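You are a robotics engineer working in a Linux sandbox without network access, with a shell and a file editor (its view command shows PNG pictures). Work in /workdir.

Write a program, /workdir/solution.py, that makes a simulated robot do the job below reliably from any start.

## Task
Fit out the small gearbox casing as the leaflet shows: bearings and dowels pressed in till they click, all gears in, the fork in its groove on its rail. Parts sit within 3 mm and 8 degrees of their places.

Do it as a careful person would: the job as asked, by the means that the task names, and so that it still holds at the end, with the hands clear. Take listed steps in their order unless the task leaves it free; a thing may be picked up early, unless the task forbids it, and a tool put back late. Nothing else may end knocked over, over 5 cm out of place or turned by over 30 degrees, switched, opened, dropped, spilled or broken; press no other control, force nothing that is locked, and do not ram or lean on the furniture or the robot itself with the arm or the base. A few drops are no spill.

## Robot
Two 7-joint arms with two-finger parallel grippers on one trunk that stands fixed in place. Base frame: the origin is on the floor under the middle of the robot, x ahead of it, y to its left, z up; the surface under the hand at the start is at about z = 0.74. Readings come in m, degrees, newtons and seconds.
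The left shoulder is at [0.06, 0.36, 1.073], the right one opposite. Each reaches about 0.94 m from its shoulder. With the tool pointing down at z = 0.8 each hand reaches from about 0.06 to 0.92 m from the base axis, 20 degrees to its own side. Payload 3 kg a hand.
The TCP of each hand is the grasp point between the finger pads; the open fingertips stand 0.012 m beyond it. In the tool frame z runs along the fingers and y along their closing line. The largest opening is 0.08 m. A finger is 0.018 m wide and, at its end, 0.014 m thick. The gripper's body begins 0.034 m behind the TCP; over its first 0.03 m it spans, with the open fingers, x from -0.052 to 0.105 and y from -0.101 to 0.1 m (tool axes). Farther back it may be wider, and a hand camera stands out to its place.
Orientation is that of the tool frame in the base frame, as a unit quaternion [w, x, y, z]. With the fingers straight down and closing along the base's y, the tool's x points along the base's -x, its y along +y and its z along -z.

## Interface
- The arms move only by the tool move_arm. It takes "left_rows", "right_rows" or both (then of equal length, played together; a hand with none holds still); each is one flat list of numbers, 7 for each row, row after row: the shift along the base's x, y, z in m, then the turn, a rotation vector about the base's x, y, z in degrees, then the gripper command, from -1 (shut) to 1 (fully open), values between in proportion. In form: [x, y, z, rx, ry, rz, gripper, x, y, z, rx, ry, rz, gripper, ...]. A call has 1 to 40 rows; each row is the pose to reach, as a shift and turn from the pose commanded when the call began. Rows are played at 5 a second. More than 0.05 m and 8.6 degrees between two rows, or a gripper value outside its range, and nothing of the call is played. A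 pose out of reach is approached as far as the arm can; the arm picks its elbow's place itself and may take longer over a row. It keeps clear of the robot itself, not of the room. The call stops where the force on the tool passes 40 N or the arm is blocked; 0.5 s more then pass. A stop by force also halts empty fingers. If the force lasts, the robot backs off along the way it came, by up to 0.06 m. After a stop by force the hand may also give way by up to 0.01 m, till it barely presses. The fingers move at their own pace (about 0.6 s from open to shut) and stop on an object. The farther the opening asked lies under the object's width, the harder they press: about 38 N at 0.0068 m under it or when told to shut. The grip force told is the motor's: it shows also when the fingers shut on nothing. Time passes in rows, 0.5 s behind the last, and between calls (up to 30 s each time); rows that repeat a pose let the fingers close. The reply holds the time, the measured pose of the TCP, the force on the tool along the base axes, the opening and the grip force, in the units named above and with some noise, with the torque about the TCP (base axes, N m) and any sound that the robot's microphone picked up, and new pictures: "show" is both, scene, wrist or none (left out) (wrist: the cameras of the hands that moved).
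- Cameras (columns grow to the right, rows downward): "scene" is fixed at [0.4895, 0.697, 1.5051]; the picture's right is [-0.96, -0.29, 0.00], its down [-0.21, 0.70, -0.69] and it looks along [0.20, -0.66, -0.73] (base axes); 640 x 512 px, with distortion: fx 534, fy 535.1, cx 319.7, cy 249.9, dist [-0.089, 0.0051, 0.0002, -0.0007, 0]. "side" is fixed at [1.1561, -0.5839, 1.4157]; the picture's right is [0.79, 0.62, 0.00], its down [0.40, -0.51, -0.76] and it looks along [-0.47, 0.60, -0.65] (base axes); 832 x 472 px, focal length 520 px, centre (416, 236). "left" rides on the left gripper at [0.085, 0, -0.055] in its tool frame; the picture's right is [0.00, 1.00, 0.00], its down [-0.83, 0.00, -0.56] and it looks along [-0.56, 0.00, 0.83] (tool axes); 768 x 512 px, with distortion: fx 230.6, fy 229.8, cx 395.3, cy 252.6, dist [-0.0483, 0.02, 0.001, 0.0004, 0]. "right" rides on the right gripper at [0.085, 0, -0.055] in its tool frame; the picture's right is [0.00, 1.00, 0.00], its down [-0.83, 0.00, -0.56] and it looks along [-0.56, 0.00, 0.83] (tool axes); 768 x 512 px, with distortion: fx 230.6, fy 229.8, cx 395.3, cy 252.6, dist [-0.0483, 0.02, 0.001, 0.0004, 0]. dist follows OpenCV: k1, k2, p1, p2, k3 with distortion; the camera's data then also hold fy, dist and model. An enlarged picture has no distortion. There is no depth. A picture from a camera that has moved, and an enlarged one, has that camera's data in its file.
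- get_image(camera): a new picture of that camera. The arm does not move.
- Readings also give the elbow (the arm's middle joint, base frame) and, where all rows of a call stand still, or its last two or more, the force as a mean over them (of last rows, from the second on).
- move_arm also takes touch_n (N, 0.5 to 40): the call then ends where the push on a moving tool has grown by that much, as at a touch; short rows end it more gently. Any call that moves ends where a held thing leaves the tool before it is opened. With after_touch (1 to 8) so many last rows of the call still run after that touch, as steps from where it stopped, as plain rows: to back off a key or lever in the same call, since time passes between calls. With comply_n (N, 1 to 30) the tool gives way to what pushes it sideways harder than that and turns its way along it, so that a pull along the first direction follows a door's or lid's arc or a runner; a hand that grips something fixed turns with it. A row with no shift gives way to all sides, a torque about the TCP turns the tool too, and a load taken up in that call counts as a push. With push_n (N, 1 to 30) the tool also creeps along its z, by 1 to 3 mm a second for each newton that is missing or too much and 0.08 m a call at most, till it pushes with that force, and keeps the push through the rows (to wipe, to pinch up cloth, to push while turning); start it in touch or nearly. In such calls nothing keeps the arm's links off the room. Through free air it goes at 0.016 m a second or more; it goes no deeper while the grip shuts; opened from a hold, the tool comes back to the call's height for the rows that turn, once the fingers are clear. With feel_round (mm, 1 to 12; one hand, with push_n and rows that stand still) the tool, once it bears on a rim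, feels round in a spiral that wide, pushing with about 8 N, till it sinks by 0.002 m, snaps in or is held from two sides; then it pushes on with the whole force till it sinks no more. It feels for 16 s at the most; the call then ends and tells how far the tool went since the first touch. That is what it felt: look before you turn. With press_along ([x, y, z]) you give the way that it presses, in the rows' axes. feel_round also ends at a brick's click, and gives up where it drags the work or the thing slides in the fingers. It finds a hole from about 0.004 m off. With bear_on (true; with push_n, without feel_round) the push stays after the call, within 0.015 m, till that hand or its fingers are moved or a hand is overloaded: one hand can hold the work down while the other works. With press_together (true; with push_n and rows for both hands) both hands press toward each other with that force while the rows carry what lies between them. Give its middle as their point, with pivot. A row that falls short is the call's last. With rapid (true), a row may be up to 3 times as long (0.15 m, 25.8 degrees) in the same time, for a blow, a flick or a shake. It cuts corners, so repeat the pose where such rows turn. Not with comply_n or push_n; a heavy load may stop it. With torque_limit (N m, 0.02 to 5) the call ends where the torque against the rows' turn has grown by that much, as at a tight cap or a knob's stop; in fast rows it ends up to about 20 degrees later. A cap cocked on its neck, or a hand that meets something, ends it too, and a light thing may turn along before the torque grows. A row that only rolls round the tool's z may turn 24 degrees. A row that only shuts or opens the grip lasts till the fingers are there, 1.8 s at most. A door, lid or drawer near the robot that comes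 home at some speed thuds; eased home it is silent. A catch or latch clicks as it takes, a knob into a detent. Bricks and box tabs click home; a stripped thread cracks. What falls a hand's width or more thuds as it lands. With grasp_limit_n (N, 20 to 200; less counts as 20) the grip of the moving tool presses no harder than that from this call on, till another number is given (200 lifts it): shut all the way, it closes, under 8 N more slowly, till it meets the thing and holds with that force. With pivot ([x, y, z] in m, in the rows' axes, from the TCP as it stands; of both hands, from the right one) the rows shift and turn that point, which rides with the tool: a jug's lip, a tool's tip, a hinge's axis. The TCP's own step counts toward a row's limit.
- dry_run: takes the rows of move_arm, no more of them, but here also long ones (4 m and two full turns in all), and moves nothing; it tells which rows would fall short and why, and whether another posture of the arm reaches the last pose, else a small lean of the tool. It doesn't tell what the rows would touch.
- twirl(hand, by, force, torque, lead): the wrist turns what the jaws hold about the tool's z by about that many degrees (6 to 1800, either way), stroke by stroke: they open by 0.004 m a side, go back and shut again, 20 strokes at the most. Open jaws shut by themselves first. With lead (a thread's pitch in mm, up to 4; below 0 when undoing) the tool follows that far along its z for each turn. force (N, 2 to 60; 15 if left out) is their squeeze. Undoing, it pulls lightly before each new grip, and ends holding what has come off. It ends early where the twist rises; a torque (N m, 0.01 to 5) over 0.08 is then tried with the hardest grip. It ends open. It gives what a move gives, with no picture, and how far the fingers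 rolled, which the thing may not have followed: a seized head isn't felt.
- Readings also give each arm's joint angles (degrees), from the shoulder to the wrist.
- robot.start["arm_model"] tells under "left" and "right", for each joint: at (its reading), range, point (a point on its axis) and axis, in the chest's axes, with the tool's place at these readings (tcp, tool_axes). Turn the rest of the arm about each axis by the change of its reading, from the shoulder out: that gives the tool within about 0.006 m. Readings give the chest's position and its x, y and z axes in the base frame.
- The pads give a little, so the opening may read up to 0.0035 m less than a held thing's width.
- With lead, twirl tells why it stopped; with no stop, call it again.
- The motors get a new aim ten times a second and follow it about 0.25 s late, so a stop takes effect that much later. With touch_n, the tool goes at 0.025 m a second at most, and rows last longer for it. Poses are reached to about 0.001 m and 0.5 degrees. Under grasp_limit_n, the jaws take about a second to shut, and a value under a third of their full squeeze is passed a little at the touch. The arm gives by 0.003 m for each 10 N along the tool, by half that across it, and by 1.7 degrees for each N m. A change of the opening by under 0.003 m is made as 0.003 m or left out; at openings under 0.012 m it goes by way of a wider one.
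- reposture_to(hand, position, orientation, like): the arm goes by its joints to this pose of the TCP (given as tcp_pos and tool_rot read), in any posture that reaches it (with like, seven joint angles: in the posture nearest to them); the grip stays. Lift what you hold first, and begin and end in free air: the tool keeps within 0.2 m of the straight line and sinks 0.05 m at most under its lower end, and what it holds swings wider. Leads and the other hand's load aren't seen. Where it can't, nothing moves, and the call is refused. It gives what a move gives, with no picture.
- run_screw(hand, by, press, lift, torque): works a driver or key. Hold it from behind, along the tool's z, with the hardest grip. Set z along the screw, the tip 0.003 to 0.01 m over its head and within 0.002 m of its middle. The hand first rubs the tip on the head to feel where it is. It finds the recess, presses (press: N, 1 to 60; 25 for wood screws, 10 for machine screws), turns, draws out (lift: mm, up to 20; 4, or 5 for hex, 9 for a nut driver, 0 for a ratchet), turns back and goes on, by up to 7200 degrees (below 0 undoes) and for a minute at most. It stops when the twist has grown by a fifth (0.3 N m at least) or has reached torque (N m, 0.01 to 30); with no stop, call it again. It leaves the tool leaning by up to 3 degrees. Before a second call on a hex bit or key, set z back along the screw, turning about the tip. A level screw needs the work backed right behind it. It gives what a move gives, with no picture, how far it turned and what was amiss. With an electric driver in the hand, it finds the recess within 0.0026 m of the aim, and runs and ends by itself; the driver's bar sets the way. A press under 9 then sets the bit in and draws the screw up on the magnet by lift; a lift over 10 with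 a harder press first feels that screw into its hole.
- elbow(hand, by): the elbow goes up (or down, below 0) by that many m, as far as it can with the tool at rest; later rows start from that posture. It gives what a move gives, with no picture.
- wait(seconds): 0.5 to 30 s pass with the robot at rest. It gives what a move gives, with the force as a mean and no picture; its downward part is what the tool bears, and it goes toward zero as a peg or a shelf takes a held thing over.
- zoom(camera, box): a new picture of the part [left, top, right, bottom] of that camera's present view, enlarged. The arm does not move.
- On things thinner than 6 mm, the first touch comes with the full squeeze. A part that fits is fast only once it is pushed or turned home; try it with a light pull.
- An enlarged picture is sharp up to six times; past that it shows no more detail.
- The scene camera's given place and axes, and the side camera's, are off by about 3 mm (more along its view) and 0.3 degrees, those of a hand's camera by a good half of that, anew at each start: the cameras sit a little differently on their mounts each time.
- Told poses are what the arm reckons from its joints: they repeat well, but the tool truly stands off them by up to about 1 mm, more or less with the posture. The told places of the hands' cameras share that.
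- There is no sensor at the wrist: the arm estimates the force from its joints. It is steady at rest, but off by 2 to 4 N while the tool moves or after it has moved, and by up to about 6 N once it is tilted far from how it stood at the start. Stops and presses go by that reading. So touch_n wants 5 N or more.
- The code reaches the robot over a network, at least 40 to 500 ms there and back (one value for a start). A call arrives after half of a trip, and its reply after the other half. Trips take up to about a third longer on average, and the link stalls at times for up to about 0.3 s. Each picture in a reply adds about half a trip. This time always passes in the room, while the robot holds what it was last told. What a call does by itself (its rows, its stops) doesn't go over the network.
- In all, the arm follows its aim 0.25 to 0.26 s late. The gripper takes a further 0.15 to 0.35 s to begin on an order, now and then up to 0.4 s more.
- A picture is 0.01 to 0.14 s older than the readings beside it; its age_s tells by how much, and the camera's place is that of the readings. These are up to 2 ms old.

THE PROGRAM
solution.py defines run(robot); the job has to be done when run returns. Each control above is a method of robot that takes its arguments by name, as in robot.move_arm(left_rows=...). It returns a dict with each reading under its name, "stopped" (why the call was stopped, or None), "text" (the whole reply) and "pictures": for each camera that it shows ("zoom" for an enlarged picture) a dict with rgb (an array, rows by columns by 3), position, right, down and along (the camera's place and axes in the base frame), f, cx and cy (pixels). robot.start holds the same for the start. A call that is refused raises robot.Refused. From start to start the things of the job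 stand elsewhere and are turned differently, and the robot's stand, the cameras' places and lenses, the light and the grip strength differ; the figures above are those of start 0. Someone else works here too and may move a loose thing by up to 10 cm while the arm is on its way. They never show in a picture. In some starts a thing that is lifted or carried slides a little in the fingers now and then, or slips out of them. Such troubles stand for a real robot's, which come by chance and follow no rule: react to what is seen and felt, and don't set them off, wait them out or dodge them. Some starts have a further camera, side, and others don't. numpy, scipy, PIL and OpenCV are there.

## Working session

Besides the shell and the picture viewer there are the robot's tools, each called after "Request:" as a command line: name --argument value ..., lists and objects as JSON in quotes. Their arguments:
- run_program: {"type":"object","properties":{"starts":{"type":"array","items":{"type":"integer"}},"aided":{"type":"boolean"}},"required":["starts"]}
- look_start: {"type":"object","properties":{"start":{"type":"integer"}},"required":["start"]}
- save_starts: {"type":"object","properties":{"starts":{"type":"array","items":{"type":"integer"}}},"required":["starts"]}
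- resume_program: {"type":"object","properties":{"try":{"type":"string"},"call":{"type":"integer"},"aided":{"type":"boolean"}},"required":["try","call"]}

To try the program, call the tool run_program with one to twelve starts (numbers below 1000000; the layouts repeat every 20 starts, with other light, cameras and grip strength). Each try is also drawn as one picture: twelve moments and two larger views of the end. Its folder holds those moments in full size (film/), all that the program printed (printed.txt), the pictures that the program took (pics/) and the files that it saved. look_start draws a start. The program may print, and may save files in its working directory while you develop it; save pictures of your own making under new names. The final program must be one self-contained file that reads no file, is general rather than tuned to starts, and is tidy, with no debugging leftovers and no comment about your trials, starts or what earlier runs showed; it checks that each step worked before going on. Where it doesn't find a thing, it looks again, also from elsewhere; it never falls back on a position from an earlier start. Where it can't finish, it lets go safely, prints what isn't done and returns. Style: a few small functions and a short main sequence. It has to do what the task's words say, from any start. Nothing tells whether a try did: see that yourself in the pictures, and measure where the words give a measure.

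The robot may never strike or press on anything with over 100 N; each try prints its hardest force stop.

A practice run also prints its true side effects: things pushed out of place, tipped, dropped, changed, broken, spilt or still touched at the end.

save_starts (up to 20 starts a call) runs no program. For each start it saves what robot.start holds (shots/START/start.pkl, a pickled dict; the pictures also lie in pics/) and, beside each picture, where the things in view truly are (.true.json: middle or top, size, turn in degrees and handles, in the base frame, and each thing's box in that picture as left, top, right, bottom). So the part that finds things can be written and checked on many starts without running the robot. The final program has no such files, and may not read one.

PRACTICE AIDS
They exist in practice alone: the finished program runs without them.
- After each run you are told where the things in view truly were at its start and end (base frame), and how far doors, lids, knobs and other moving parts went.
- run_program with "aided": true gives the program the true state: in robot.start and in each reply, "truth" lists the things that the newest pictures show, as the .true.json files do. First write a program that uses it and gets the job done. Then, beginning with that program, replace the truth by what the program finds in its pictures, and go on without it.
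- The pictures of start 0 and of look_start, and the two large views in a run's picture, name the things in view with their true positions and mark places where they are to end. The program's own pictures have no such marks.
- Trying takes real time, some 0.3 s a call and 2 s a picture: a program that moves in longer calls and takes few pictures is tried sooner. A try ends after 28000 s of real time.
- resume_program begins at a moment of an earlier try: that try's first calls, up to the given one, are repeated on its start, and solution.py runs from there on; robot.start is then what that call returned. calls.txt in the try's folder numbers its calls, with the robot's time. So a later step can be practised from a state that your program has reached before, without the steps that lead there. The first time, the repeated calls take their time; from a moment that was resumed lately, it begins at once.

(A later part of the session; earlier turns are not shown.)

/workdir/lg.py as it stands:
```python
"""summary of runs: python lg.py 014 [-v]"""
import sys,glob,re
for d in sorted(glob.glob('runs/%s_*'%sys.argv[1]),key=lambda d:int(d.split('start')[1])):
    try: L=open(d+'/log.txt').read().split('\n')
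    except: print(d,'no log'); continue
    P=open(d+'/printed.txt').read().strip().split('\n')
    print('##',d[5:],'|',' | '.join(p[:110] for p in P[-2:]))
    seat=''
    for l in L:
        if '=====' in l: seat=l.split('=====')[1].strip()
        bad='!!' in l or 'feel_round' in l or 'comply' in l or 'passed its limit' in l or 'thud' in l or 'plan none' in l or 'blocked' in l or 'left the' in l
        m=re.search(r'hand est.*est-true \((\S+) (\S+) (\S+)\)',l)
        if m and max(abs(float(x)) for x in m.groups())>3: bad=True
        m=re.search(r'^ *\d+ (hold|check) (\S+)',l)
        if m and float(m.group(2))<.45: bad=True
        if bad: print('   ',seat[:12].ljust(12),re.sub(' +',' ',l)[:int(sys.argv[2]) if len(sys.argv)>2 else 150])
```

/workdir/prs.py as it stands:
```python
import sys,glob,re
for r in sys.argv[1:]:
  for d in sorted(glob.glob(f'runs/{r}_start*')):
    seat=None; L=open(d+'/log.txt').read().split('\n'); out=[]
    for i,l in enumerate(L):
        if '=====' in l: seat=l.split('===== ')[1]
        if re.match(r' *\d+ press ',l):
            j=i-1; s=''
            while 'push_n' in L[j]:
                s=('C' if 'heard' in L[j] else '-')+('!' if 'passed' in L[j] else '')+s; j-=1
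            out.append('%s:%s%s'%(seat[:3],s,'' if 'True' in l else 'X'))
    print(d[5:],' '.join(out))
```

Request:
run_program --starts '[220,233,234,235,236,237,238,239,240,241,242,243]' --aided true

```text
start 220: the program ran to its end; ended at 648 s after 360 calls; force stops 0; side effects: none; picture: runs/038_start220/film.png
truly, at the start (base frame, m): ring magnet middle [0.613, -0.002, 0.757], turned -132.0 degrees; final drive wheel middle [0.685, 0.373, 0.772], turned 78.0 degrees; two-gear layshaft middle [0.74, 0.175, 0.791], turned -90.0 degrees; reverse gear middle [0.775, -0.17, 0.758], turned -90.0 degrees; grooved drive shaft middle [0.75, 0.265, 0.804], turned -90.0 degrees; bronze selector fork middle [0.717, -0.356, 0.751], turned 147.0 degrees; selector rail middle [0.63, 0.165, 0.797], turned -90.0 degrees; red-sealed bearing middle [0.599, -0.138, 0.758], turned -170.0 degrees; small sealed bearing middle [0.597, -0.081, 0.757], turned 162.0 degrees; small sealed bearing middle [0.655, -0.19, 0.757], turned -90.0 degrees; locating dowel middle [0.777, -0.376, 0.745], turned -57.0 degrees; locating dowel middle [0.63, -0.348, 0.745], turned -17.0 degrees; small gearbox casing middle [0.723, 0.001, 0.785], turned -90.0 degrees; casing parts board middle [0.69, 0.0, 0.756], turned -90.0 degrees
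truly, at the end (base frame, m): ring magnet middle [0.682, -0.017, 0.773], turned -141.0 degrees; final drive wheel middle [0.725, 0.057, 0.797], turned 61.0 degrees; two-gear layshaft middle [0.725, 0.005, 0.799], turned -90.0 degrees; reverse gear middle [0.76, -0.041, 0.807], turned 16.0 degrees; grooved drive shaft middle [0.726, -0.041, 0.812], turned -90.0 degrees; bronze selector fork middle [0.725, -0.063, 0.826], turned -91.0 degrees; selector rail middle [0.725, -0.083, 0.817], turned -135.0 degrees; red-sealed bearing middle [0.725, 0.057, 0.774], turned 129.0 degrees; small sealed bearing middle [0.725, 0.005, 0.775], turned 102.0 degrees; small sealed bearing middle [0.725, -0.041, 0.775], turned -45.0 degrees; locating dowel middle [0.788, 0.091, 0.797], turned -169.0 degrees; locating dowel middle [0.669, -0.099, 0.797], turned -169.0 degrees
selector fork: the hand was stopped on its way
All parts are fitted.
fitted 12 clock 646.4 cpu 80 calls 355

start 233: the program ran to its end; ended at 567 s after 327 calls; force stops 0; side effects: none; picture: runs/038_start233/film.png
truly, at the start (base frame, m): ring magnet middle [0.552, -0.054, 0.757], turned -93.0 degrees; final drive wheel middle [0.585, 0.255, 0.789], turned -90.0 degrees; two-gear layshaft middle [0.539, 0.061, 0.789], turned 60.0 degrees; reverse gear middle [0.548, -0.122, 0.758], turned 143.0 degrees; grooved drive shaft middle [0.59, 0.344, 0.79], turned 136.0 degrees; bronze selector fork middle [0.721, -0.336, 0.754], turned -14.0 degrees; selector rail middle [0.58, 0.165, 0.797], turned -90.0 degrees; red-sealed bearing middle [0.734, -0.191, 0.758], turned -11.0 degrees; small sealed bearing middle [0.55, -0.19, 0.757], turned -90.0 degrees; small sealed bearing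 middle [0.605, -0.19, 0.757], turned -90.0 degrees; locating dowel middle [0.549, -0.316, 0.757], turned -8.0 degrees; locating dowel middle [0.593, -0.348, 0.745], turned -27.0 degrees; casing parts board middle [0.64, 0.0, 0.756], turned -90.0 degrees; small gearbox casing middle [0.673, 0.001, 0.785], turned -90.0 degrees
truly, at the end (base frame, m): ring magnet middle [0.633, -0.016, 0.773], turned -63.0 degrees; final drive wheel middle [0.675, 0.057, 0.797], turned -90.0 degrees; two-gear layshaft middle [0.675, 0.005, 0.799], turned 60.0 degrees; reverse gear middle [0.709, -0.04, 0.807], turned -113.0 degrees; grooved drive shaft middle [0.675, -0.041, 0.812], turned 135.0 degrees; bronze selector fork middle [0.675, -0.063, 0.826], turned -91.0 degrees; selector rail middle [0.675, -0.083, 0.817], turned -45.0 degrees; red-sealed bearing middle [0.675, 0.057, 0.774], turned 63.0 degrees; small sealed bearing middle [0.675, 0.005, 0.775], turned -30.0 degrees; small sealed bearing middle [0.675, -0.041, 0.775], turned -136.0 degrees; locating dowel middle [0.737, 0.091, 0.797], turned 172.0 degrees; locating dowel middle [0.62, -0.099, 0.797], turned -172.0 degrees
red bearing: the red bearing is no longer where it was seen
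All parts are fitted.
fitted 12 clock 565.8 cpu 79 calls 322

start 234: the program ran to its end; ended at 855 s after 405 calls; force stops 0; side effects: none; picture: runs/038_start234/film.png
truly, at the start (base frame, m): ring magnet middle [0.502, -0.011, 0.757], turned 127.0 degrees; final drive wheel middle [0.558, 0.306, 0.775], turned 27.0 degrees; two-gear layshaft middle [0.64, 0.125, 0.791], turned -90.0 degrees; reverse gear middle [0.696, -0.21, 0.758], turned 115.0 degrees; grooved drive shaft middle [0.721, 0.462, 0.757], turned 120.0 degrees; bronze selector fork middle [0.548, -0.407, 0.751], turned 50.0 degrees; selector rail middle [0.53, 0.115, 0.797], turned -90.0 degrees; red-sealed bearing middle [0.61, -0.22, 0.758], turned -90.0 degrees; small sealed bearing middle [0.5, -0.24, 0.757], turned -90.0 degrees; small sealed bearing middle [0.554, -0.215, 0.757], turned 105.0 degrees; locating dowel middle [0.702, -0.431, 0.745], turned -74.0 degrees; locating dowel middle [0.625, -0.341, 0.757], turned 145.0 degrees; casing parts board middle [0.59, -0.05, 0.756], turned -90.0 degrees; small gearbox casing middle [0.623, -0.049, 0.785], turned -90.0 degrees; gearbox leaflet middle [0.933, -0.063, 0.873], turned -90.0 degrees
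truly, at the end (base frame, m): ring magnet middle [0.582, -0.066, 0.773], turned 128.0 degrees; final drive wheel middle [0.626, 0.008, 0.797], turned 27.0 degrees; two-gear layshaft middle [0.626, -0.044, 0.799], turned -90.0 degrees; reverse gear middle [0.659, -0.091, 0.807], turned 95.0 degrees; grooved drive shaft middle [0.625, -0.091, 0.812], turned 133.0 degrees; bronze selector fork middle [0.625, -0.113, 0.826], turned -89.0 degrees; selector rail middle [0.625, -0.133, 0.817], turned -135.0 degrees; red-sealed bearing middle [0.626, 0.007, 0.774], turned -45.0 degrees; small sealed bearing middle [0.626, -0.045, 0.775], turned -149.0 degrees; small sealed bearing middle [0.626, -0.091, 0.775], turned 60.0 degrees; locating dowel middle [0.688, 0.041, 0.797], turned -168.0 degrees; locating dowel middle [0.57, -0.149, 0.797], turned 20.0 degrees
reverse gear: the reverse gear is no longer where it was seen
All parts are fitted.
fitted 12 clock 853.0 cpu 115 calls 398

start 235: the program ran to its end; ended at 663 s after 377 calls; force stops 1, the hardest at 40 N; side effects: none; picture: runs/038_start235/film.png
truly, at the start (base frame, m): ring magnet middle [0.531, -0.087, 0.757], turned -136.0 degrees; final drive wheel middle [0.529, 0.311, 0.772], turned -16.0 degrees; two-gear layshaft middle [0.69, 0.125, 0.791], turned -90.0 degrees; reverse gear middle [0.725, -0.22, 0.758], turned -90.0 degrees; grooved drive shaft middle [0.732, 0.491, 0.757], turned -34.0 degrees; bronze selector fork middle [0.711, -0.38, 0.758], turned 144.0 degrees; selector rail middle [0.58, 0.115, 0.797], turned -90.0 degrees; red-sealed bearing middle [0.66, -0.22, 0.758], turned -90.0 degrees; small sealed bearing middle [0.536, -0.172, 0.757], turned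 -54.0 degrees; small sealed bearing middle [0.533, 0.007, 0.757], turned 67.0 degrees; locating dowel middle [0.558, -0.281, 0.757], turned -130.0 degrees; locating dowel middle [0.591, -0.369, 0.757], turned 50.0 degrees; casing parts board middle [0.64, -0.05, 0.756], turned -90.0 degrees; small gearbox casing middle [0.673, -0.049, 0.785], turned -90.0 degrees
truly, at the end (base frame, m): ring magnet middle [0.632, -0.066, 0.773], turned -137.0 degrees; final drive wheel middle [0.675, 0.007, 0.797], turned -26.0 degrees; two-gear layshaft middle [0.675, -0.044, 0.799], turned -90.0 degrees; reverse gear middle [0.709, -0.091, 0.807], turned -134.0 degrees; grooved drive shaft middle [0.675, -0.091, 0.812], turned -103.0 degrees; bronze selector fork middle [0.675, -0.112, 0.826], turned -90.0 degrees; selector rail middle [0.675, -0.132, 0.817], turned -45.0 degrees; red-sealed bearing middle [0.675, 0.007, 0.774], turned -45.0 degrees; small sealed bearing middle [0.675, -0.091, 0.775], turned -85.0 degrees; small sealed bearing middle [0.675, -0.045, 0.775], turned 8.0 degrees; locating dowel middle [0.62, -0.149, 0.797], turned 168.0 degrees; locating dowel middle [0.737, 0.041, 0.797], turned 64.0 degrees
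All parts are fitted.
fitted 12 clock 661.8 cpu 81 calls 371

start 236: the program ran to its end; ended at 578 s after 361 calls; force stops 1, the hardest at 40 N; side effects: none; picture: runs/038_start236/film.png
truly, at the start (base frame, m): ring magnet middle [0.507, 0.039, 0.757], turned -138.0 degrees; final drive wheel middle [0.535, 0.205, 0.789], turned -90.0 degrees; two-gear layshaft middle [0.698, 0.133, 0.791], turned 45.0 degrees; reverse gear middle [0.675, -0.22, 0.758], turned -90.0 degrees; grooved drive shaft middle [0.602, 0.31, 0.79], turned -72.0 degrees; bronze selector fork middle [0.572, -0.39, 0.754], turned -140.0 degrees; selector rail middle [0.53, 0.115, 0.797], turned -90.0 degrees; red-sealed bearing middle [0.492, -0.084, 0.758], turned -81.0 degrees; small sealed bearing middle [0.5, -0.24, 0.757], turned -90.0 degrees; small sealed bearing middle [0.583, -0.258, 0.757], turned -146.0 degrees; locating dowel middle [0.509, -0.275, 0.757], turned 167.0 degrees; locating dowel middle [0.59, -0.308, 0.757], turned -94.0 degrees; casing parts board middle [0.59, -0.05, 0.756], turned -90.0 degrees; small gearbox casing middle [0.623, -0.049, 0.785], turned -90.0 degrees
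truly, at the end (base frame, m): ring magnet middle [0.582, -0.067, 0.773], turned -153.0 degrees; final drive wheel middle [0.625, 0.007, 0.797], turned -90.0 degrees; two-gear layshaft middle [0.625, -0.045, 0.799], turned 43.0 degrees; reverse gear middle [0.659, -0.091, 0.807], turned 20.0 degrees; grooved drive shaft middle [0.625, -0.091, 0.812], turned -73.0 degrees; bronze selector fork middle [0.625, -0.112, 0.826], turned -90.0 degrees; selector rail middle [0.625, -0.132, 0.817], turned -45.0 degrees; red-sealed bearing middle [0.625, 0.007, 0.774], turned 175.0 degrees; small sealed bearing middle [0.625, -0.045, 0.775], turned -120.0 degrees; small sealed bearing middle [0.625, -0.091, 0.775], turned -176.0 degrees; locating dowel middle [0.688, 0.041, 0.797], turned 4.0 degrees; locating dowel middle [0.57, -0.149, 0.797], turned -164.0 degrees
All parts are fitted.
fitted 12 clock 578.0 cpu 106 calls 356

start 237: the program ran to its end; ended at 608 s after 370 calls; force stops 0; side effects: none; picture: runs/038_start237/film.png
truly, at the start (base frame, m): ring magnet middle [0.6, -0.075, 0.757], turned -90.0 degrees; final drive wheel middle [0.706, 0.361, 0.775], turned 121.0 degrees; two-gear layshaft middle [0.74, 0.175, 0.791], turned -90.0 degrees; reverse gear middle [0.779, -0.191, 0.758], turned -54.0 degrees; grooved drive shaft middle [0.75, 0.265, 0.804], turned -90.0 degrees; bronze selector fork middle [0.727, -0.334, 0.754], turned 176.0 degrees; selector rail middle [0.63, 0.165, 0.797], turned -90.0 degrees; red-sealed bearing middle [0.71, -0.17, 0.758], turned -90.0 degrees; small sealed bearing middle [0.602, -0.155, 0.757], turned 124.0 degrees; small sealed bearing middle [0.588, -0.004, 0.757], turned 105.0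 degrees; locating dowel middle [0.8, -0.236, 0.757], turned -80.0 degrees; locating dowel middle [0.655, -0.27, 0.763], turned -90.0 degrees; casing parts board middle [0.69, 0.0, 0.756], turned -90.0 degrees; small gearbox casing middle [0.723, 0.001, 0.785], turned -90.0 degrees
truly, at the end (base frame, m): ring magnet middle [0.682, -0.017, 0.773], turned -90.0 degrees; final drive wheel middle [0.726, 0.057, 0.797], turned 121.0 degrees; two-gear layshaft middle [0.725, 0.005, 0.799], turned -89.0 degrees; reverse gear middle [0.76, -0.041, 0.807], turned 54.0 degrees; grooved drive shaft middle [0.725, -0.041, 0.812], turned -91.0 degrees; bronze selector fork middle [0.726, -0.062, 0.826], turned -90.0 degrees; selector rail middle [0.726, -0.083, 0.817], turned -135.0 degrees; red-sealed bearing middle [0.726, 0.057, 0.774], turned 29.0 degrees; small sealed bearing middle [0.726, 0.005, 0.775], turned 62.0 degrees; small sealed bearing middle [0.726, -0.041, 0.775], turned 150.0 degrees; locating dowel middle [0.67, -0.099, 0.797], turned -164.0 degrees; locating dowel middle [0.788, 0.091, 0.797], turned -35.0 degrees
red bearing: the hand was stopped on its way
red bearing: the hand was stopped on its way
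far dowel: the far dowel did not click
All parts are fitted.
fitted 12 clock 607.4 cpu 79 calls 365

start 238: the program ran to its end; ended at 580 s after 354 calls; force stops 0; side effects: none; picture: runs/038_start238/film.png
truly, at the start (base frame, m): ring magnet middle [0.54, -0.053, 0.757], turned 84.0 degrees; final drive wheel middle [0.707, 0.426, 0.772], turned -9.0 degrees; two-gear layshaft middle [0.69, 0.245, 0.791], turned -90.0 degrees; reverse gear middle [0.535, 0.105, 0.758], turned -155.0 degrees; grooved drive shaft middle [0.7, 0.335, 0.804], turned -90.0 degrees; bronze selector fork middle [0.635, -0.299, 0.751], turned 4.0 degrees; selector rail middle [0.58, 0.235, 0.797], turned -90.0 degrees; red-sealed bearing middle [0.706, -0.108, 0.758], turned -146.0 degrees; small sealed bearing middle [0.55, -0.12, 0.757], turned -90.0 degrees; small sealed bearing middle [0.605, -0.12, 0.757], turned -90.0 degrees; locating dowel middle [0.688, -0.161, 0.757], turned 128.0 degrees; locating dowel middle [0.738, -0.278, 0.745], turned 95.0 degrees; casing parts board middle [0.64, 0.07, 0.756], turned -90.0 degrees; small gearbox casing middle [0.673, 0.071, 0.785], turned -90.0 degrees
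truly, at the end (base frame, m): ring magnet middle [0.633, 0.053, 0.773], turned 83.0 degrees; final drive wheel middle [0.675, 0.127, 0.797], turned -15.0 degrees; two-gear layshaft middle [0.675, 0.075, 0.799], turned -86.0 degrees; reverse gear middle [0.71, 0.03, 0.807], turned 125.0 degrees; grooved drive shaft middle [0.675, 0.03, 0.812], turned -90.0 degrees; bronze selector fork middle [0.675, 0.007, 0.826], turned -91.0 degrees; selector rail middle [0.675, -0.013, 0.817], turned -150.0 degrees; red-sealed bearing middle [0.675, 0.127, 0.774], turned -116.0 degrees; small sealed bearing middle [0.675, 0.029, 0.775], turned -61.0 degrees; small sealed bearing middle [0.675, 0.075, 0.775], turned -150.0 degrees; locating dowel middle [0.62, -0.028, 0.797], turned -82.0 degrees; locating dowel middle [0.738, 0.161, 0.797], turned 37.0 degrees
middle bearing: the small bearing is no longer where it was seen
All parts are fitted.
fitted 12 clock 579.1 cpu 87 calls 349

start 239: the program ran to its end; ended at 573 s after 354 calls; force stops 0; side effects: none; picture: runs/038_start239/film.png
truly, at the start (base frame, m): ring magnet middle [0.412, -0.097, 0.757], turned 46.0 degrees; final drive wheel middle [0.379, 0.263, 0.787], turned 59.0 degrees; two-gear layshaft middle [0.54, 0.125, 0.791], turned -90.0 degrees; reverse gear middle [0.575, -0.22, 0.758], turned -90.0 degrees; grooved drive shaft middle [0.496, 0.285, 0.79], turned -58.0 degrees; bronze selector fork middle [0.456, -0.403, 0.751], turned 35.0 degrees; selector rail middle [0.43, 0.115, 0.797], turned -90.0 degrees; red-sealed bearing middle [0.507, -0.235, 0.758], turned -19.0 degrees; small sealed bearing middle [0.393, -0.192, 0.757], turned -17.0 degrees; small sealed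 bearing middle [0.443, -0.248, 0.757], turned 52.0 degrees; locating dowel middle [0.602, -0.309, 0.757], turned 63.0 degrees; locating dowel middle [0.51, -0.33, 0.757], turned -111.0 degrees; casing parts board middle [0.49, -0.05, 0.756], turned -90.0 degrees; small gearbox casing middle [0.523, -0.049, 0.785], turned -90.0 degrees; gearbox leaflet middle [0.828, -0.108, 0.873], turned -100.0 degrees
truly, at the end (base frame, m): ring magnet middle [0.483, -0.067, 0.773], turned 46.0 degrees; final drive wheel middle [0.525, 0.007, 0.797], turned 59.0 degrees; two-gear layshaft middle [0.525, -0.045, 0.799], turned -90.0 degrees; reverse gear middle [0.559, -0.091, 0.807], turned 15.0 degrees; grooved drive shaft middle [0.525, -0.091, 0.812], turned -58.0 degrees; bronze selector fork middle [0.525, -0.113, 0.826], turned -90.0 degrees; selector rail middle [0.525, -0.133, 0.817], turned -45.0 degrees; red-sealed bearing middle [0.525, 0.007, 0.774], turned 11.0 degrees; small sealed bearing middle [0.525, -0.045, 0.775], turned -79.0 degrees; small sealed bearing middle [0.525, -0.091, 0.775], turned 67.0 degrees; locating dowel middle [0.47, -0.149, 0.797], turned 24.0 degrees; locating dowel middle [0.588, 0.041, 0.797], turned -158.0 degrees
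All parts are fitted.
fitted 12 clock 572.2 cpu 86 calls 346

start 240: the program ran to its end; ended at 581 s after 353 calls; force stops 0; side effects: none; picture: runs/038_start240/film.png
truly, at the start (base frame, m): ring magnet middle [0.613, -0.002, 0.757], turned -132.0 degrees; final drive wheel middle [0.685, 0.373, 0.772], turned 78.0 degrees; two-gear layshaft middle [0.74, 0.175, 0.791], turned -90.0 degrees; reverse gear middle [0.775, -0.17, 0.758], turned -90.0 degrees; grooved drive shaft middle [0.75, 0.265, 0.804], turned -90.0 degrees; bronze selector fork middle [0.717, -0.356, 0.751], turned 147.0 degrees; selector rail middle [0.63, 0.165, 0.797], turned -90.0 degrees; red-sealed bearing middle [0.599, -0.138, 0.758], turned -170.0 degrees; small sealed bearing middle [0.597, -0.081, 0.757], turned 162.0 degrees; small sealed bearing middle [0.655, -0.19, 0.757], turned -90.0 degrees; locating dowel middle [0.777, -0.377, 0.745], turned -57.0 degrees; locating dowel middle [0.63, -0.348, 0.745], turned -17.0 degrees; casing parts board middle [0.69, 0.0, 0.756], turned -90.0 degrees; small gearbox casing middle [0.723, 0.001, 0.785], turned -90.0 degrees
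truly, at the end (base frame, m): ring magnet middle [0.682, -0.017, 0.773], turned -142.0 degrees; final drive wheel middle [0.725, 0.057, 0.797], turned 61.0 degrees; two-gear layshaft middle [0.725, 0.005, 0.799], turned -90.0 degrees; reverse gear middle [0.759, -0.04, 0.807], turned -91.0 degrees; grooved drive shaft middle [0.725, -0.041, 0.812], turned -90.0 degrees; bronze selector fork middle [0.725, -0.063, 0.826], turned -90.0 degrees; selector rail middle [0.725, -0.082, 0.817], turned -135.0 degrees; red-sealed bearing middle [0.725, 0.057, 0.774], turned 159.0 degrees; small sealed bearing middle [0.725, 0.005, 0.775], turned -138.0 degrees; small sealed bearing middle [0.725, -0.041, 0.775], turned -45.0 degrees; locating dowel middle [0.787, 0.091, 0.797], turned -157.0 degrees; locating dowel middle [0.669, -0.099, 0.797], turned -136.0 degrees
reverse gear: the reverse gear is no longer where it was seen
All parts are fitted.
fitted 12 clock 580.3 cpu 81 calls 348

start 241: the program ran to its end; ended at 731 s after 406 calls; force stops 0; side effects: none; picture: runs/038_start241/film.png
truly, at the start (base frame, m): ring magnet middle [0.442, -0.107, 0.757], turned 155.0 degrees; final drive wheel middle [0.518, 0.425, 0.772], turned 104.0 degrees; two-gear layshaft middle [0.433, 0.143, 0.789], turned -58.0 degrees; reverse gear middle [0.645, -0.129, 0.758], turned 72.0 degrees; grooved drive shaft middle [0.613, 0.389, 0.79], turned -135.0 degrees; bronze selector fork middle [0.576, -0.193, 0.763], turned -115.0 degrees; selector rail middle [0.48, 0.215, 0.797], turned -90.0 degrees; red-sealed bearing middle [0.56, -0.12, 0.758], turned -90.0 degrees; small sealed bearing middle [0.457, 0.053, 0.757], turned 140.0 degrees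; small sealed bearing middle [0.455, -0.156, 0.757], turned 75.0 degrees; locating dowel middle [0.524, -0.188, 0.757], turned 60.0 degrees; locating dowel middle [0.601, -0.29, 0.745], turned 61.0 degrees; casing parts board middle [0.54, 0.05, 0.756], turned -90.0 degrees; small gearbox casing middle [0.573, 0.051, 0.785], turned -90.0 degrees; gearbox leaflet middle [0.877, -0.015, 0.873], turned -84.0 degrees
truly, at the end (base frame, m): ring magnet middle [0.532, 0.033, 0.773], turned 155.0 degrees; final drive wheel middle [0.575, 0.108, 0.797], turned 102.0 degrees; two-gear layshaft middle [0.575, 0.055, 0.799], turned -57.0 degrees; reverse gear middle [0.609, 0.009, 0.807], turned 177.0 degrees; grooved drive shaft middle [0.575, 0.01, 0.812], turned -136.0 degrees; bronze selector fork middle [0.575, -0.013, 0.826], turned -91.0 degrees; selector rail middle [0.575, -0.033, 0.817], turned -135.0 degrees; red-sealed bearing middle [0.575, 0.107, 0.774], turned 31.0 degrees; small sealed bearing middle [0.575, 0.055, 0.775], turned 111.0 degrees; small sealed bearing middle [0.575, 0.009, 0.775], turned 93.0 degrees; locating dowel middle [0.519, -0.048, 0.797], turned -92.0 degrees; locating dowel middle [0.638, 0.141, 0.797], turned -75.0 degrees
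third bearing: the small bearing is no longer where it was seen
All parts are fitted.
fitted 12 clock 729.8 cpu 97 calls 400

start 242: the program ran to its end; ended at 611 s after 380 calls; force stops 0; side effects: none; picture: runs/038_start242/film.png
truly, at the start (base frame, m): ring magnet middle [0.6, -0.232, 0.757], turned 139.0 degrees; final drive wheel middle [0.565, 0.303, 0.775], turned -90.0 degrees; two-gear layshaft middle [0.699, 0.131, 0.789], turned 120.0 degrees; reverse gear middle [0.651, -0.228, 0.758], turned -153.0 degrees; grooved drive shaft middle [0.663, 0.284, 0.79], turned 118.0 degrees; bronze selector fork middle [0.626, -0.388, 0.754], turned -92.0 degrees; selector rail middle [0.53, 0.115, 0.797], turned -90.0 degrees; red-sealed bearing middle [0.501, -0.05, 0.758], turned -1.0 degrees; small sealed bearing middle [0.489, -0.26, 0.757], turned -176.0 degrees; small sealed bearing middle [0.481, 0.063, 0.757], turned -51.0 degrees; locating dowel middle [0.537, -0.42, 0.745], turned -107.0 degrees; locating dowel middle [0.673, -0.337, 0.757], turned 20.0 degrees; casing parts board middle [0.59, -0.05, 0.756], turned -90.0 degrees; small gearbox casing middle [0.623, -0.049, 0.785], turned -90.0 degrees; gearbox leaflet middle [0.91, -0.08, 0.873], turned -95.0 degrees
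truly, at the end (base frame, m): ring magnet middle [0.583, -0.067, 0.773], turned 125.0 degrees; final drive wheel middle [0.626, 0.007, 0.797], turned -90.0 degrees; two-gear layshaft middle [0.625, -0.045, 0.799], turned 120.0 degrees; reverse gear middle [0.66, -0.091, 0.807], turned -32.0 degrees; grooved drive shaft middle [0.625, -0.091, 0.812], turned 118.0 degrees; bronze selector fork middle [0.626, -0.113, 0.826], turned -90.0 degrees; selector rail middle [0.626, -0.133, 0.817], turned -45.0 degrees; red-sealed bearing middle [0.625, 0.007, 0.774], turned -57.0 degrees; small sealed bearing middle [0.625, -0.045, 0.775], turned -161.0 degrees; small sealed bearing middle [0.625, -0.091, 0.775], turned -14.0 degrees; locating dowel middle [0.57, -0.149, 0.797], turned -160.0 degrees; locating dowel middle [0.688, 0.041, 0.797], turned 40.0 degrees
red bearing: the red bearing is no longer where it was seen
third bearing: the hand was stopped on its way
All parts are fitted.
fitted 12 clock 610.4 cpu 115 calls 375

start 243: the program ran to its end; ended at 765 s after 366 calls; force stops 1, the hardest at 40 N; side effects: none; picture: runs/038_start243/film.png
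truly, at the start (base frame, m): ring magnet middle [0.566, 0.124, 0.757], turned -66.0 degrees; final drive wheel middle [0.585, 0.305, 0.789], turned -90.0 degrees; two-gear layshaft middle [0.69, 0.225, 0.791], turned -90.0 degrees; reverse gear middle [0.722, -0.138, 0.758], turned 2.0 degrees; grooved drive shaft middle [0.645, 0.404, 0.79], turned 117.0 degrees; bronze selector fork middle [0.741, -0.243, 0.762], turned 170.0 degrees; selector rail middle [0.58, 0.215, 0.797], turned -90.0 degrees; red-sealed bearing middle [0.552, 0.023, 0.758], turned 176.0 degrees; small sealed bearing middle [0.549, -0.08, 0.757], turned -138.0 degrees; small sealed bearing middle [0.657, -0.119, 0.757], turned -52.0 degrees; locating dowel middle [0.627, -0.354, 0.745], turned 128.0 degrees; locating dowel middle [0.568, -0.298, 0.745], turned -69.0 degrees; casing parts board middle [0.64, 0.05, 0.756], turned -90.0 degrees; small gearbox casing middle [0.673, 0.051, 0.785], turned -90.0 degrees; gearbox leaflet middle [0.9, -0.02, 0.873], turned -90.0 degrees
truly, at the end (base frame, m): ring magnet middle [0.632, 0.033, 0.773], turned -82.0 degrees; final drive wheel middle [0.675, 0.108, 0.797], turned -90.0 degrees; two-gear layshaft middle [0.675, 0.056, 0.799], turned -90.0 degrees; reverse gear middle [0.71, 0.009, 0.807], turned 108.0 degrees; grooved drive shaft middle [0.675, 0.01, 0.812], turned 117.0 degrees; bronze selector fork middle [0.675, -0.012, 0.826], turned -90.0 degrees; selector rail middle [0.675, -0.032, 0.817], turned -136.0 degrees; red-sealed bearing middle [0.675, 0.107, 0.774], turned 71.0 degrees; small sealed bearing middle [0.675, 0.055, 0.775], turned -78.0 degrees; small sealed bearing middle [0.675, 0.009, 0.775], turned -36.0 degrees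; locating dowel middle [0.737, 0.141, 0.797], turned 37.0 degrees; locating dowel middle [0.619, -0.048, 0.797], turned -173.0 degrees
ring magnet: the ring magnet is no longer where it was seen
All parts are fitted.
fitted 12 clock 762.5 cpu 94 calls 361
```

```bash
cd /workdir && cp -r src src_v12 && export OMP_NUM_THREADS=1 OPENBLAS_NUM_THREADS=1 && python dow.py 038; python prs.py 038; python lg.py 038 150
```

```text
038_start220 far  -> near bos y-75 t75 c 14.0 depth (0.78 -0.23 2.55) F (-2.30 -2.20 6.4) q 1.25 z 802 tilt 0 [] 
038_start220 far  -> far dowe y-120 t0 c 9.5 depth (0.59 -0.02 3.28) F (2.80 -0.70 3.90) q 1.19 z 797 tilt 1 ['0.13 True'] 
038_start220 near -> near dow y-75 t80 c 13.0 depth (0.25 -0.56 3.53) F (-3.90 -1.30 5.3) q 1.24 z 801 tilt 1 ['0.42 True'] 
038_start233 far  -> far dowe y75 t70 c 13.0 depth (0.48 0.82 2.68) F (-2.30 2.10 6.4) q 1.35 z 800 tilt 180 ['0.18 True'] 
038_start233 near -> near dow y-75 t75 c 12.0 depth (0.49 -0.60 2.24) F (-3.00 3.20 8.3) q 1.29 z 800 tilt 0 ['-0.02 True'] 
038_start234 far  -> near bos y-75 t75 c 14.0 depth (0.56 -0.54 2.54) F (-4.50 -1.00 8.7) q 1.21 z 802 tilt 0 [] 
038_start234 far  -> far dowe y-120 t0 c 9.5 depth (0.33 -0.04 3.36) F (-2.40 2.30 7.1) q 1.27 z 801 tilt 2 ['0.53 True'] 
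038_start234 near -> near dow y-75 t80 c 12.0 depth (0.11 -0.73 2.35) F (-4.30 -0.70 7.7) q 1.21 z 799 tilt 180 ['0.21 True'] 
038_start235 far  -> near bos y165 t70 c 10.0 depth (-0.29 -0.13 1.24) F (0.40 2.90 2.10) q 1.13 z 801 tilt 2 [] FR
038_start235 far  -> far dowe y-120 t0 c 8.0 depth (0.19 0.10 2.98) F (-4.30 1.70 7.9) q 1.22 z 797 tilt 1 ['0.19 True'] 
038_start235 near -> near dow y-75 t80 c 13.0 depth (0.64 0.04 2.61) F (1.20 -0.50 4.50) q 1.25 z 800 tilt 0 ['0.78 True'] 
038_start236 far  -> near bos y-75 t75 c 13.0 depth (0.06 -0.18 2.25) F (-2.50 -3.60 7.5) q 1.18 z 802 tilt 180 [] 
038_start236 far  -> far dowe y-120 t0 c 9.0 depth (-0.08 0.30 1.68) F (-0.50 3.00 8.5) q 1.21 z 797 tilt 179 ['0.15 True'] 
038_start236 near -> near dow y-75 t85 c 12.0 depth (0.47 -0.47 2.16) F (-0.70 -2.70 1.90) q 1.25 z 798 tilt 0 ['0.45 True'] 
038_start237 far  -> far dowe y30 t20 c 11.5 depth (0.18 0.08 3.12) F (-3.90 -3.00 6.3) q 0.83 z 801 tilt 6 ['5.08 False'] 
038_start237 near -> near dow y-75 t75 c 14.0 depth (0.49 -0.35 1.79) F (1.20 0.00 3.80) q 1.31 z 800 tilt 0 ['0.72 True'] 
038_start238 far  -> near bos y-60 t70 c 7.0 depth (0.46 -0.23 2.59) F (0.00 -3.10 4.60) q 1.26 z 802 tilt 179 [] 
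038_start238 far  -> far dowe y-0 t0 c 6.5 depth (0.22 0.08 2.41) F (-1.80 2.10 7.7) q 1.17 z 798 tilt 179 ['0.25 True'] 
038_start238 near -> near dow y180 t85 c 12.0 depth (-0.54 0.25 2.50) F (-2.20 -1.60 6.2) q 1.14 z 798 tilt 179 ['0.51 True'] 
038_start239 far  -> far dowe y120 t70 c 10.0 depth (0.25 0.06 2.77) F (-0.10 -1.00 8.6) q 1.12 z 801 tilt 179 ['-0.01 True'] 
038_start239 near -> near dow y-75 t80 c 13.0 depth (-0.15 -0.67 2.00) F (-1.40 -2.60 10.6) q 1.24 z 801 tilt 180 ['0.25 True'] 
038_start240 far  -> near bos y-60 t70 c 13.5 depth (0.17 -0.23 2.70) F (2.50 -1.00 8.2) q 1.28 z 802 tilt 1 [] 
038_start240 far  -> far dowe y-0 t0 c 6.0 depth (0.24 -0.13 2.45) F (-4.30 1.50 8.1) q 1.16 z 801 tilt 3 ['0.36 True'] 
038_start240 near -> near dow y-75 t80 c 13.0 depth (0.51 -0.73 3.32) F (0.60 -0.80 10.2) q 1.33 z 801 tilt 0 ['0.51 True'] 
038_start241 far  -> near bos y180 t80 c 13.0 depth (-1.29 0.57 1.11) F (-8.3 -0.10 7.6) q 1.01 z 802 tilt 179 [] 
038_start241 far  -> far dowe y0 t10 c 13.5 depth (-0.47 -0.38 2.42) F (-1.70 1.50 9.4) q 1.23 z 801 tilt 179 ['0.45 True'] 
038_start241 near -> near dow y180 t80 c 13.0 depth (-0.51 0.23 1.87) F (-3.70 0.20 6.0) q 0.98 z 800 tilt 179 ['0.29 True'] 
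038_start242 far  -> near bos y-75 t85 c 12.0 depth (-0.28 -0.57 1.98) F (2.00 -3.70 6.0) q 1.23 z 802 tilt 179 [] 
038_start242 far  -> far dowe y-120 t0 c 8.5 depth (0.29 -0.23 1.40) F (-3.40 2.20 8.3) q 1.19 z 801 tilt 180 ['-0.03 True'] 
038_start242 near -> near dow y-75 t85 c 12.0 depth (0.45 -0.29 2.20) F (0.90 -2.80 9.1) q 1.30 z 798 tilt 1 ['-0.27 True'] 
038_start243 far  -> near bos y-60 t70 c 11.5 depth (0.20 -0.17 2.42) F (-2.40 1.20 8.7) q 1.14 z 802 tilt 179 [] 
038_start243 far  -> far dowe y15 t0 c 15.0 depth (0.43 -0.16 3.07) F (-2.20 1.30 3.70) q 1.17 z 801 tilt 179 ['0.63 True'] 
038_start243 near -> near dow y-75 t85 c 12.0 depth (0.56 -0.18 2.69) F (-2.30 2.30 7.4) q 1.15 z 798 tilt 3 ['0.17 True'] 
038_start220 red:-C mid:-C thi:-C far:- nea:C
038_start233 red:-C mid:-C thi:-C far:-C nea:C
038_start234 red:-C mid:-C thi:-C far:-C nea:C
038_start235 red:-C mid:-C thi:-C far:- nea:C
038_start236 red:-C mid:-C thi:-C! far:- nea:-
038_start237 red:-C mid:-C thi:-C far:---X far:C nea:C
038_start238 red:-C mid:-C thi:-C far:- nea:-
038_start239 red:-C mid:-C thi:-C far:C nea:C
038_start240 red:-C mid:-C thi:-C far:C nea:-C
038_start241 red:-C mid:-C thi:-C far:C nea:C
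038_start242 red:-C mid:-C thi:-C far:C nea:C
038_start243 red:-C mid:-C! thi:-C far:C nea:-
## 038_start220 | All parts are fitted. | fitted 12 clock 646.4 cpu 80 calls 355
    selector for  405 mv r 18 at (719.9 -163.2 883.6) err (-4.19 -32.0 -3.11) 32.71 F (0.20 -1.60 -0.60) w 0.00 g 19.20 q [4,37,11,94,13,49,26] heard: thud | stopped i
    selector for  405 !! again: the hand was stopped on its way
    selector for  405 !! the hand was stopped on its way
## 038_start233 | All parts are fitted. | fitted 12 clock 565.8 cpu 79 calls 322
    red bearing   73 !! the red bearing is no longer where it was seen
## 038_start234 | All parts are fitted. | fitted 12 clock 853.0 cpu 115 calls 398
    red bearing   168 mv r 4 at (624.5 5.5 804.6) err (-0.14 -0.16 -25.7) 0.00 F (-0.90 1.50 0.70) w 46.40 g 0.00 q [36,42,-3,98,4,40,-45] stopped in row 2 (right hand
    reverse gear  404 !! the reverse gear is no longer where it was seen
    far dowel     625 plan none
    near dowel    770 plan none
## 038_start235 | All parts are fitted. | fitted 12 clock 661.8 cpu 81 calls 371
    third bearin  197 mv r 10 push_n,press_along at (675.8 -90.1 789.4) err (-0.50 -0.50 -2.50) 0.00 F (0.10 1.00 0.60) w 30.40 g 28.60 q [60,56,-43,94,47,50,43] stopp
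    far dowel     546 mv r 5 push_n,feel_round,press_along at (609.8 -144.6 809.4) err (0.10 -0.50 -5.1) 0.00 F (0.40 2.90 2.10) w 8.20 g 27.70 q [42,34,-10,127,-125,5
## 038_start236 | All parts are fitted. | fitted 12 clock 578.0 cpu 106 calls 356
    third bearin  192 mv r 10 push_n,press_along at (625.3 -90.0 792.7) err (0.91 0.60 -1.65) 0.00 F (-1.00 0.30 -2.20) w 9.70 g 1.30 q [28,37,-3,109,3,34,54] heard: s
    near dowel    516 plan none
## 038_start237 | All parts are fitted. | fitted 12 clock 607.4 cpu 79 calls 365
    red bearing   68 mv r 18 at (708.9 -170.3 830.2) err (5.8 -243.4 -6.6) 41.96 F (0.50 -0.60 0.20) w 21.00 g 0.10 q [13,40,4,97,-4,42,-11] stopped in row 4 (right ha
    red bearing   68 !! again: the hand was stopped on its way
    red bearing   68 !! the hand was stopped on its way
    red bearing   90 mv r 18 at (708.9 -169.6 829.7) err (-15.8 -226.8 -8.1) 44.63 F (1.00 0.40 -0.20) w 0.00 g 0.10 q [12,40,4,97,-4,43,-12] stopped in row 3 (right h
    red bearing   90 !! again: the hand was stopped on its way
    red bearing   90 !! the hand was stopped on its way
    far dowel     542 !! the far dowel did not click
## 038_start238 | All parts are fitted. | fitted 12 clock 579.1 cpu 87 calls 349
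    middle beari  118 !! the small bearing is no longer where it was seen
## 038_start239 | All parts are fitted. | fitted 12 clock 572.2 cpu 86 calls 346
## 038_start240 | All parts are fitted. | fitted 12 clock 580.3 cpu 81 calls 348
    middle beari  128 mv l 5 push_n,feel_round,press_along at (725.0 5.4 789.8) err (-0.80 0.70 -3.20) 0.00 F (-1.30 -1.50 0.60) w 30.10 g 38.20 q [32,59,-6,70,7,52,84
    reverse gear  286 !! the reverse gear is no longer where it was seen
## 038_start241 | All parts are fitted. | fitted 12 clock 729.8 cpu 97 calls 400
    third bearin  186 !! the small bearing is no longer where it was seen
    far dowel     504 plan none
    far dowel     537 plan none
## 038_start242 | All parts are fitted. | fitted 12 clock 610.4 cpu 115 calls 375
    red bearing   76 !! the red bearing is no longer where it was seen
    third bearin  176 mv r 16 at (496.9 -12.7 840.8) err (-128.4 78.7 2.99) 10.74 F (0.30 0.00 -1.20) w 0.00 g 29.90 q [26,24,12,126,-9,32,10] stopped in row 7 (right 
    third bearin  176 !! again: the hand was stopped on its way
    third bearin  176 !! the hand was stopped on its way
## 038_start243 | All parts are fitted. | fitted 12 clock 762.5 cpu 94 calls 361
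    middle beari  175 mv l 10 push_n,press_along at (674.4 54.7 792.1) err (0.62 -0.43 -1.85) 0.00 F (-1.10 1.20 -0.40) w 2.20 g 0.10 q [29,46,-3,93,4,41,84] heard: sn
    ring magnet   249 !! the ring magnet is no longer where it was seen
```

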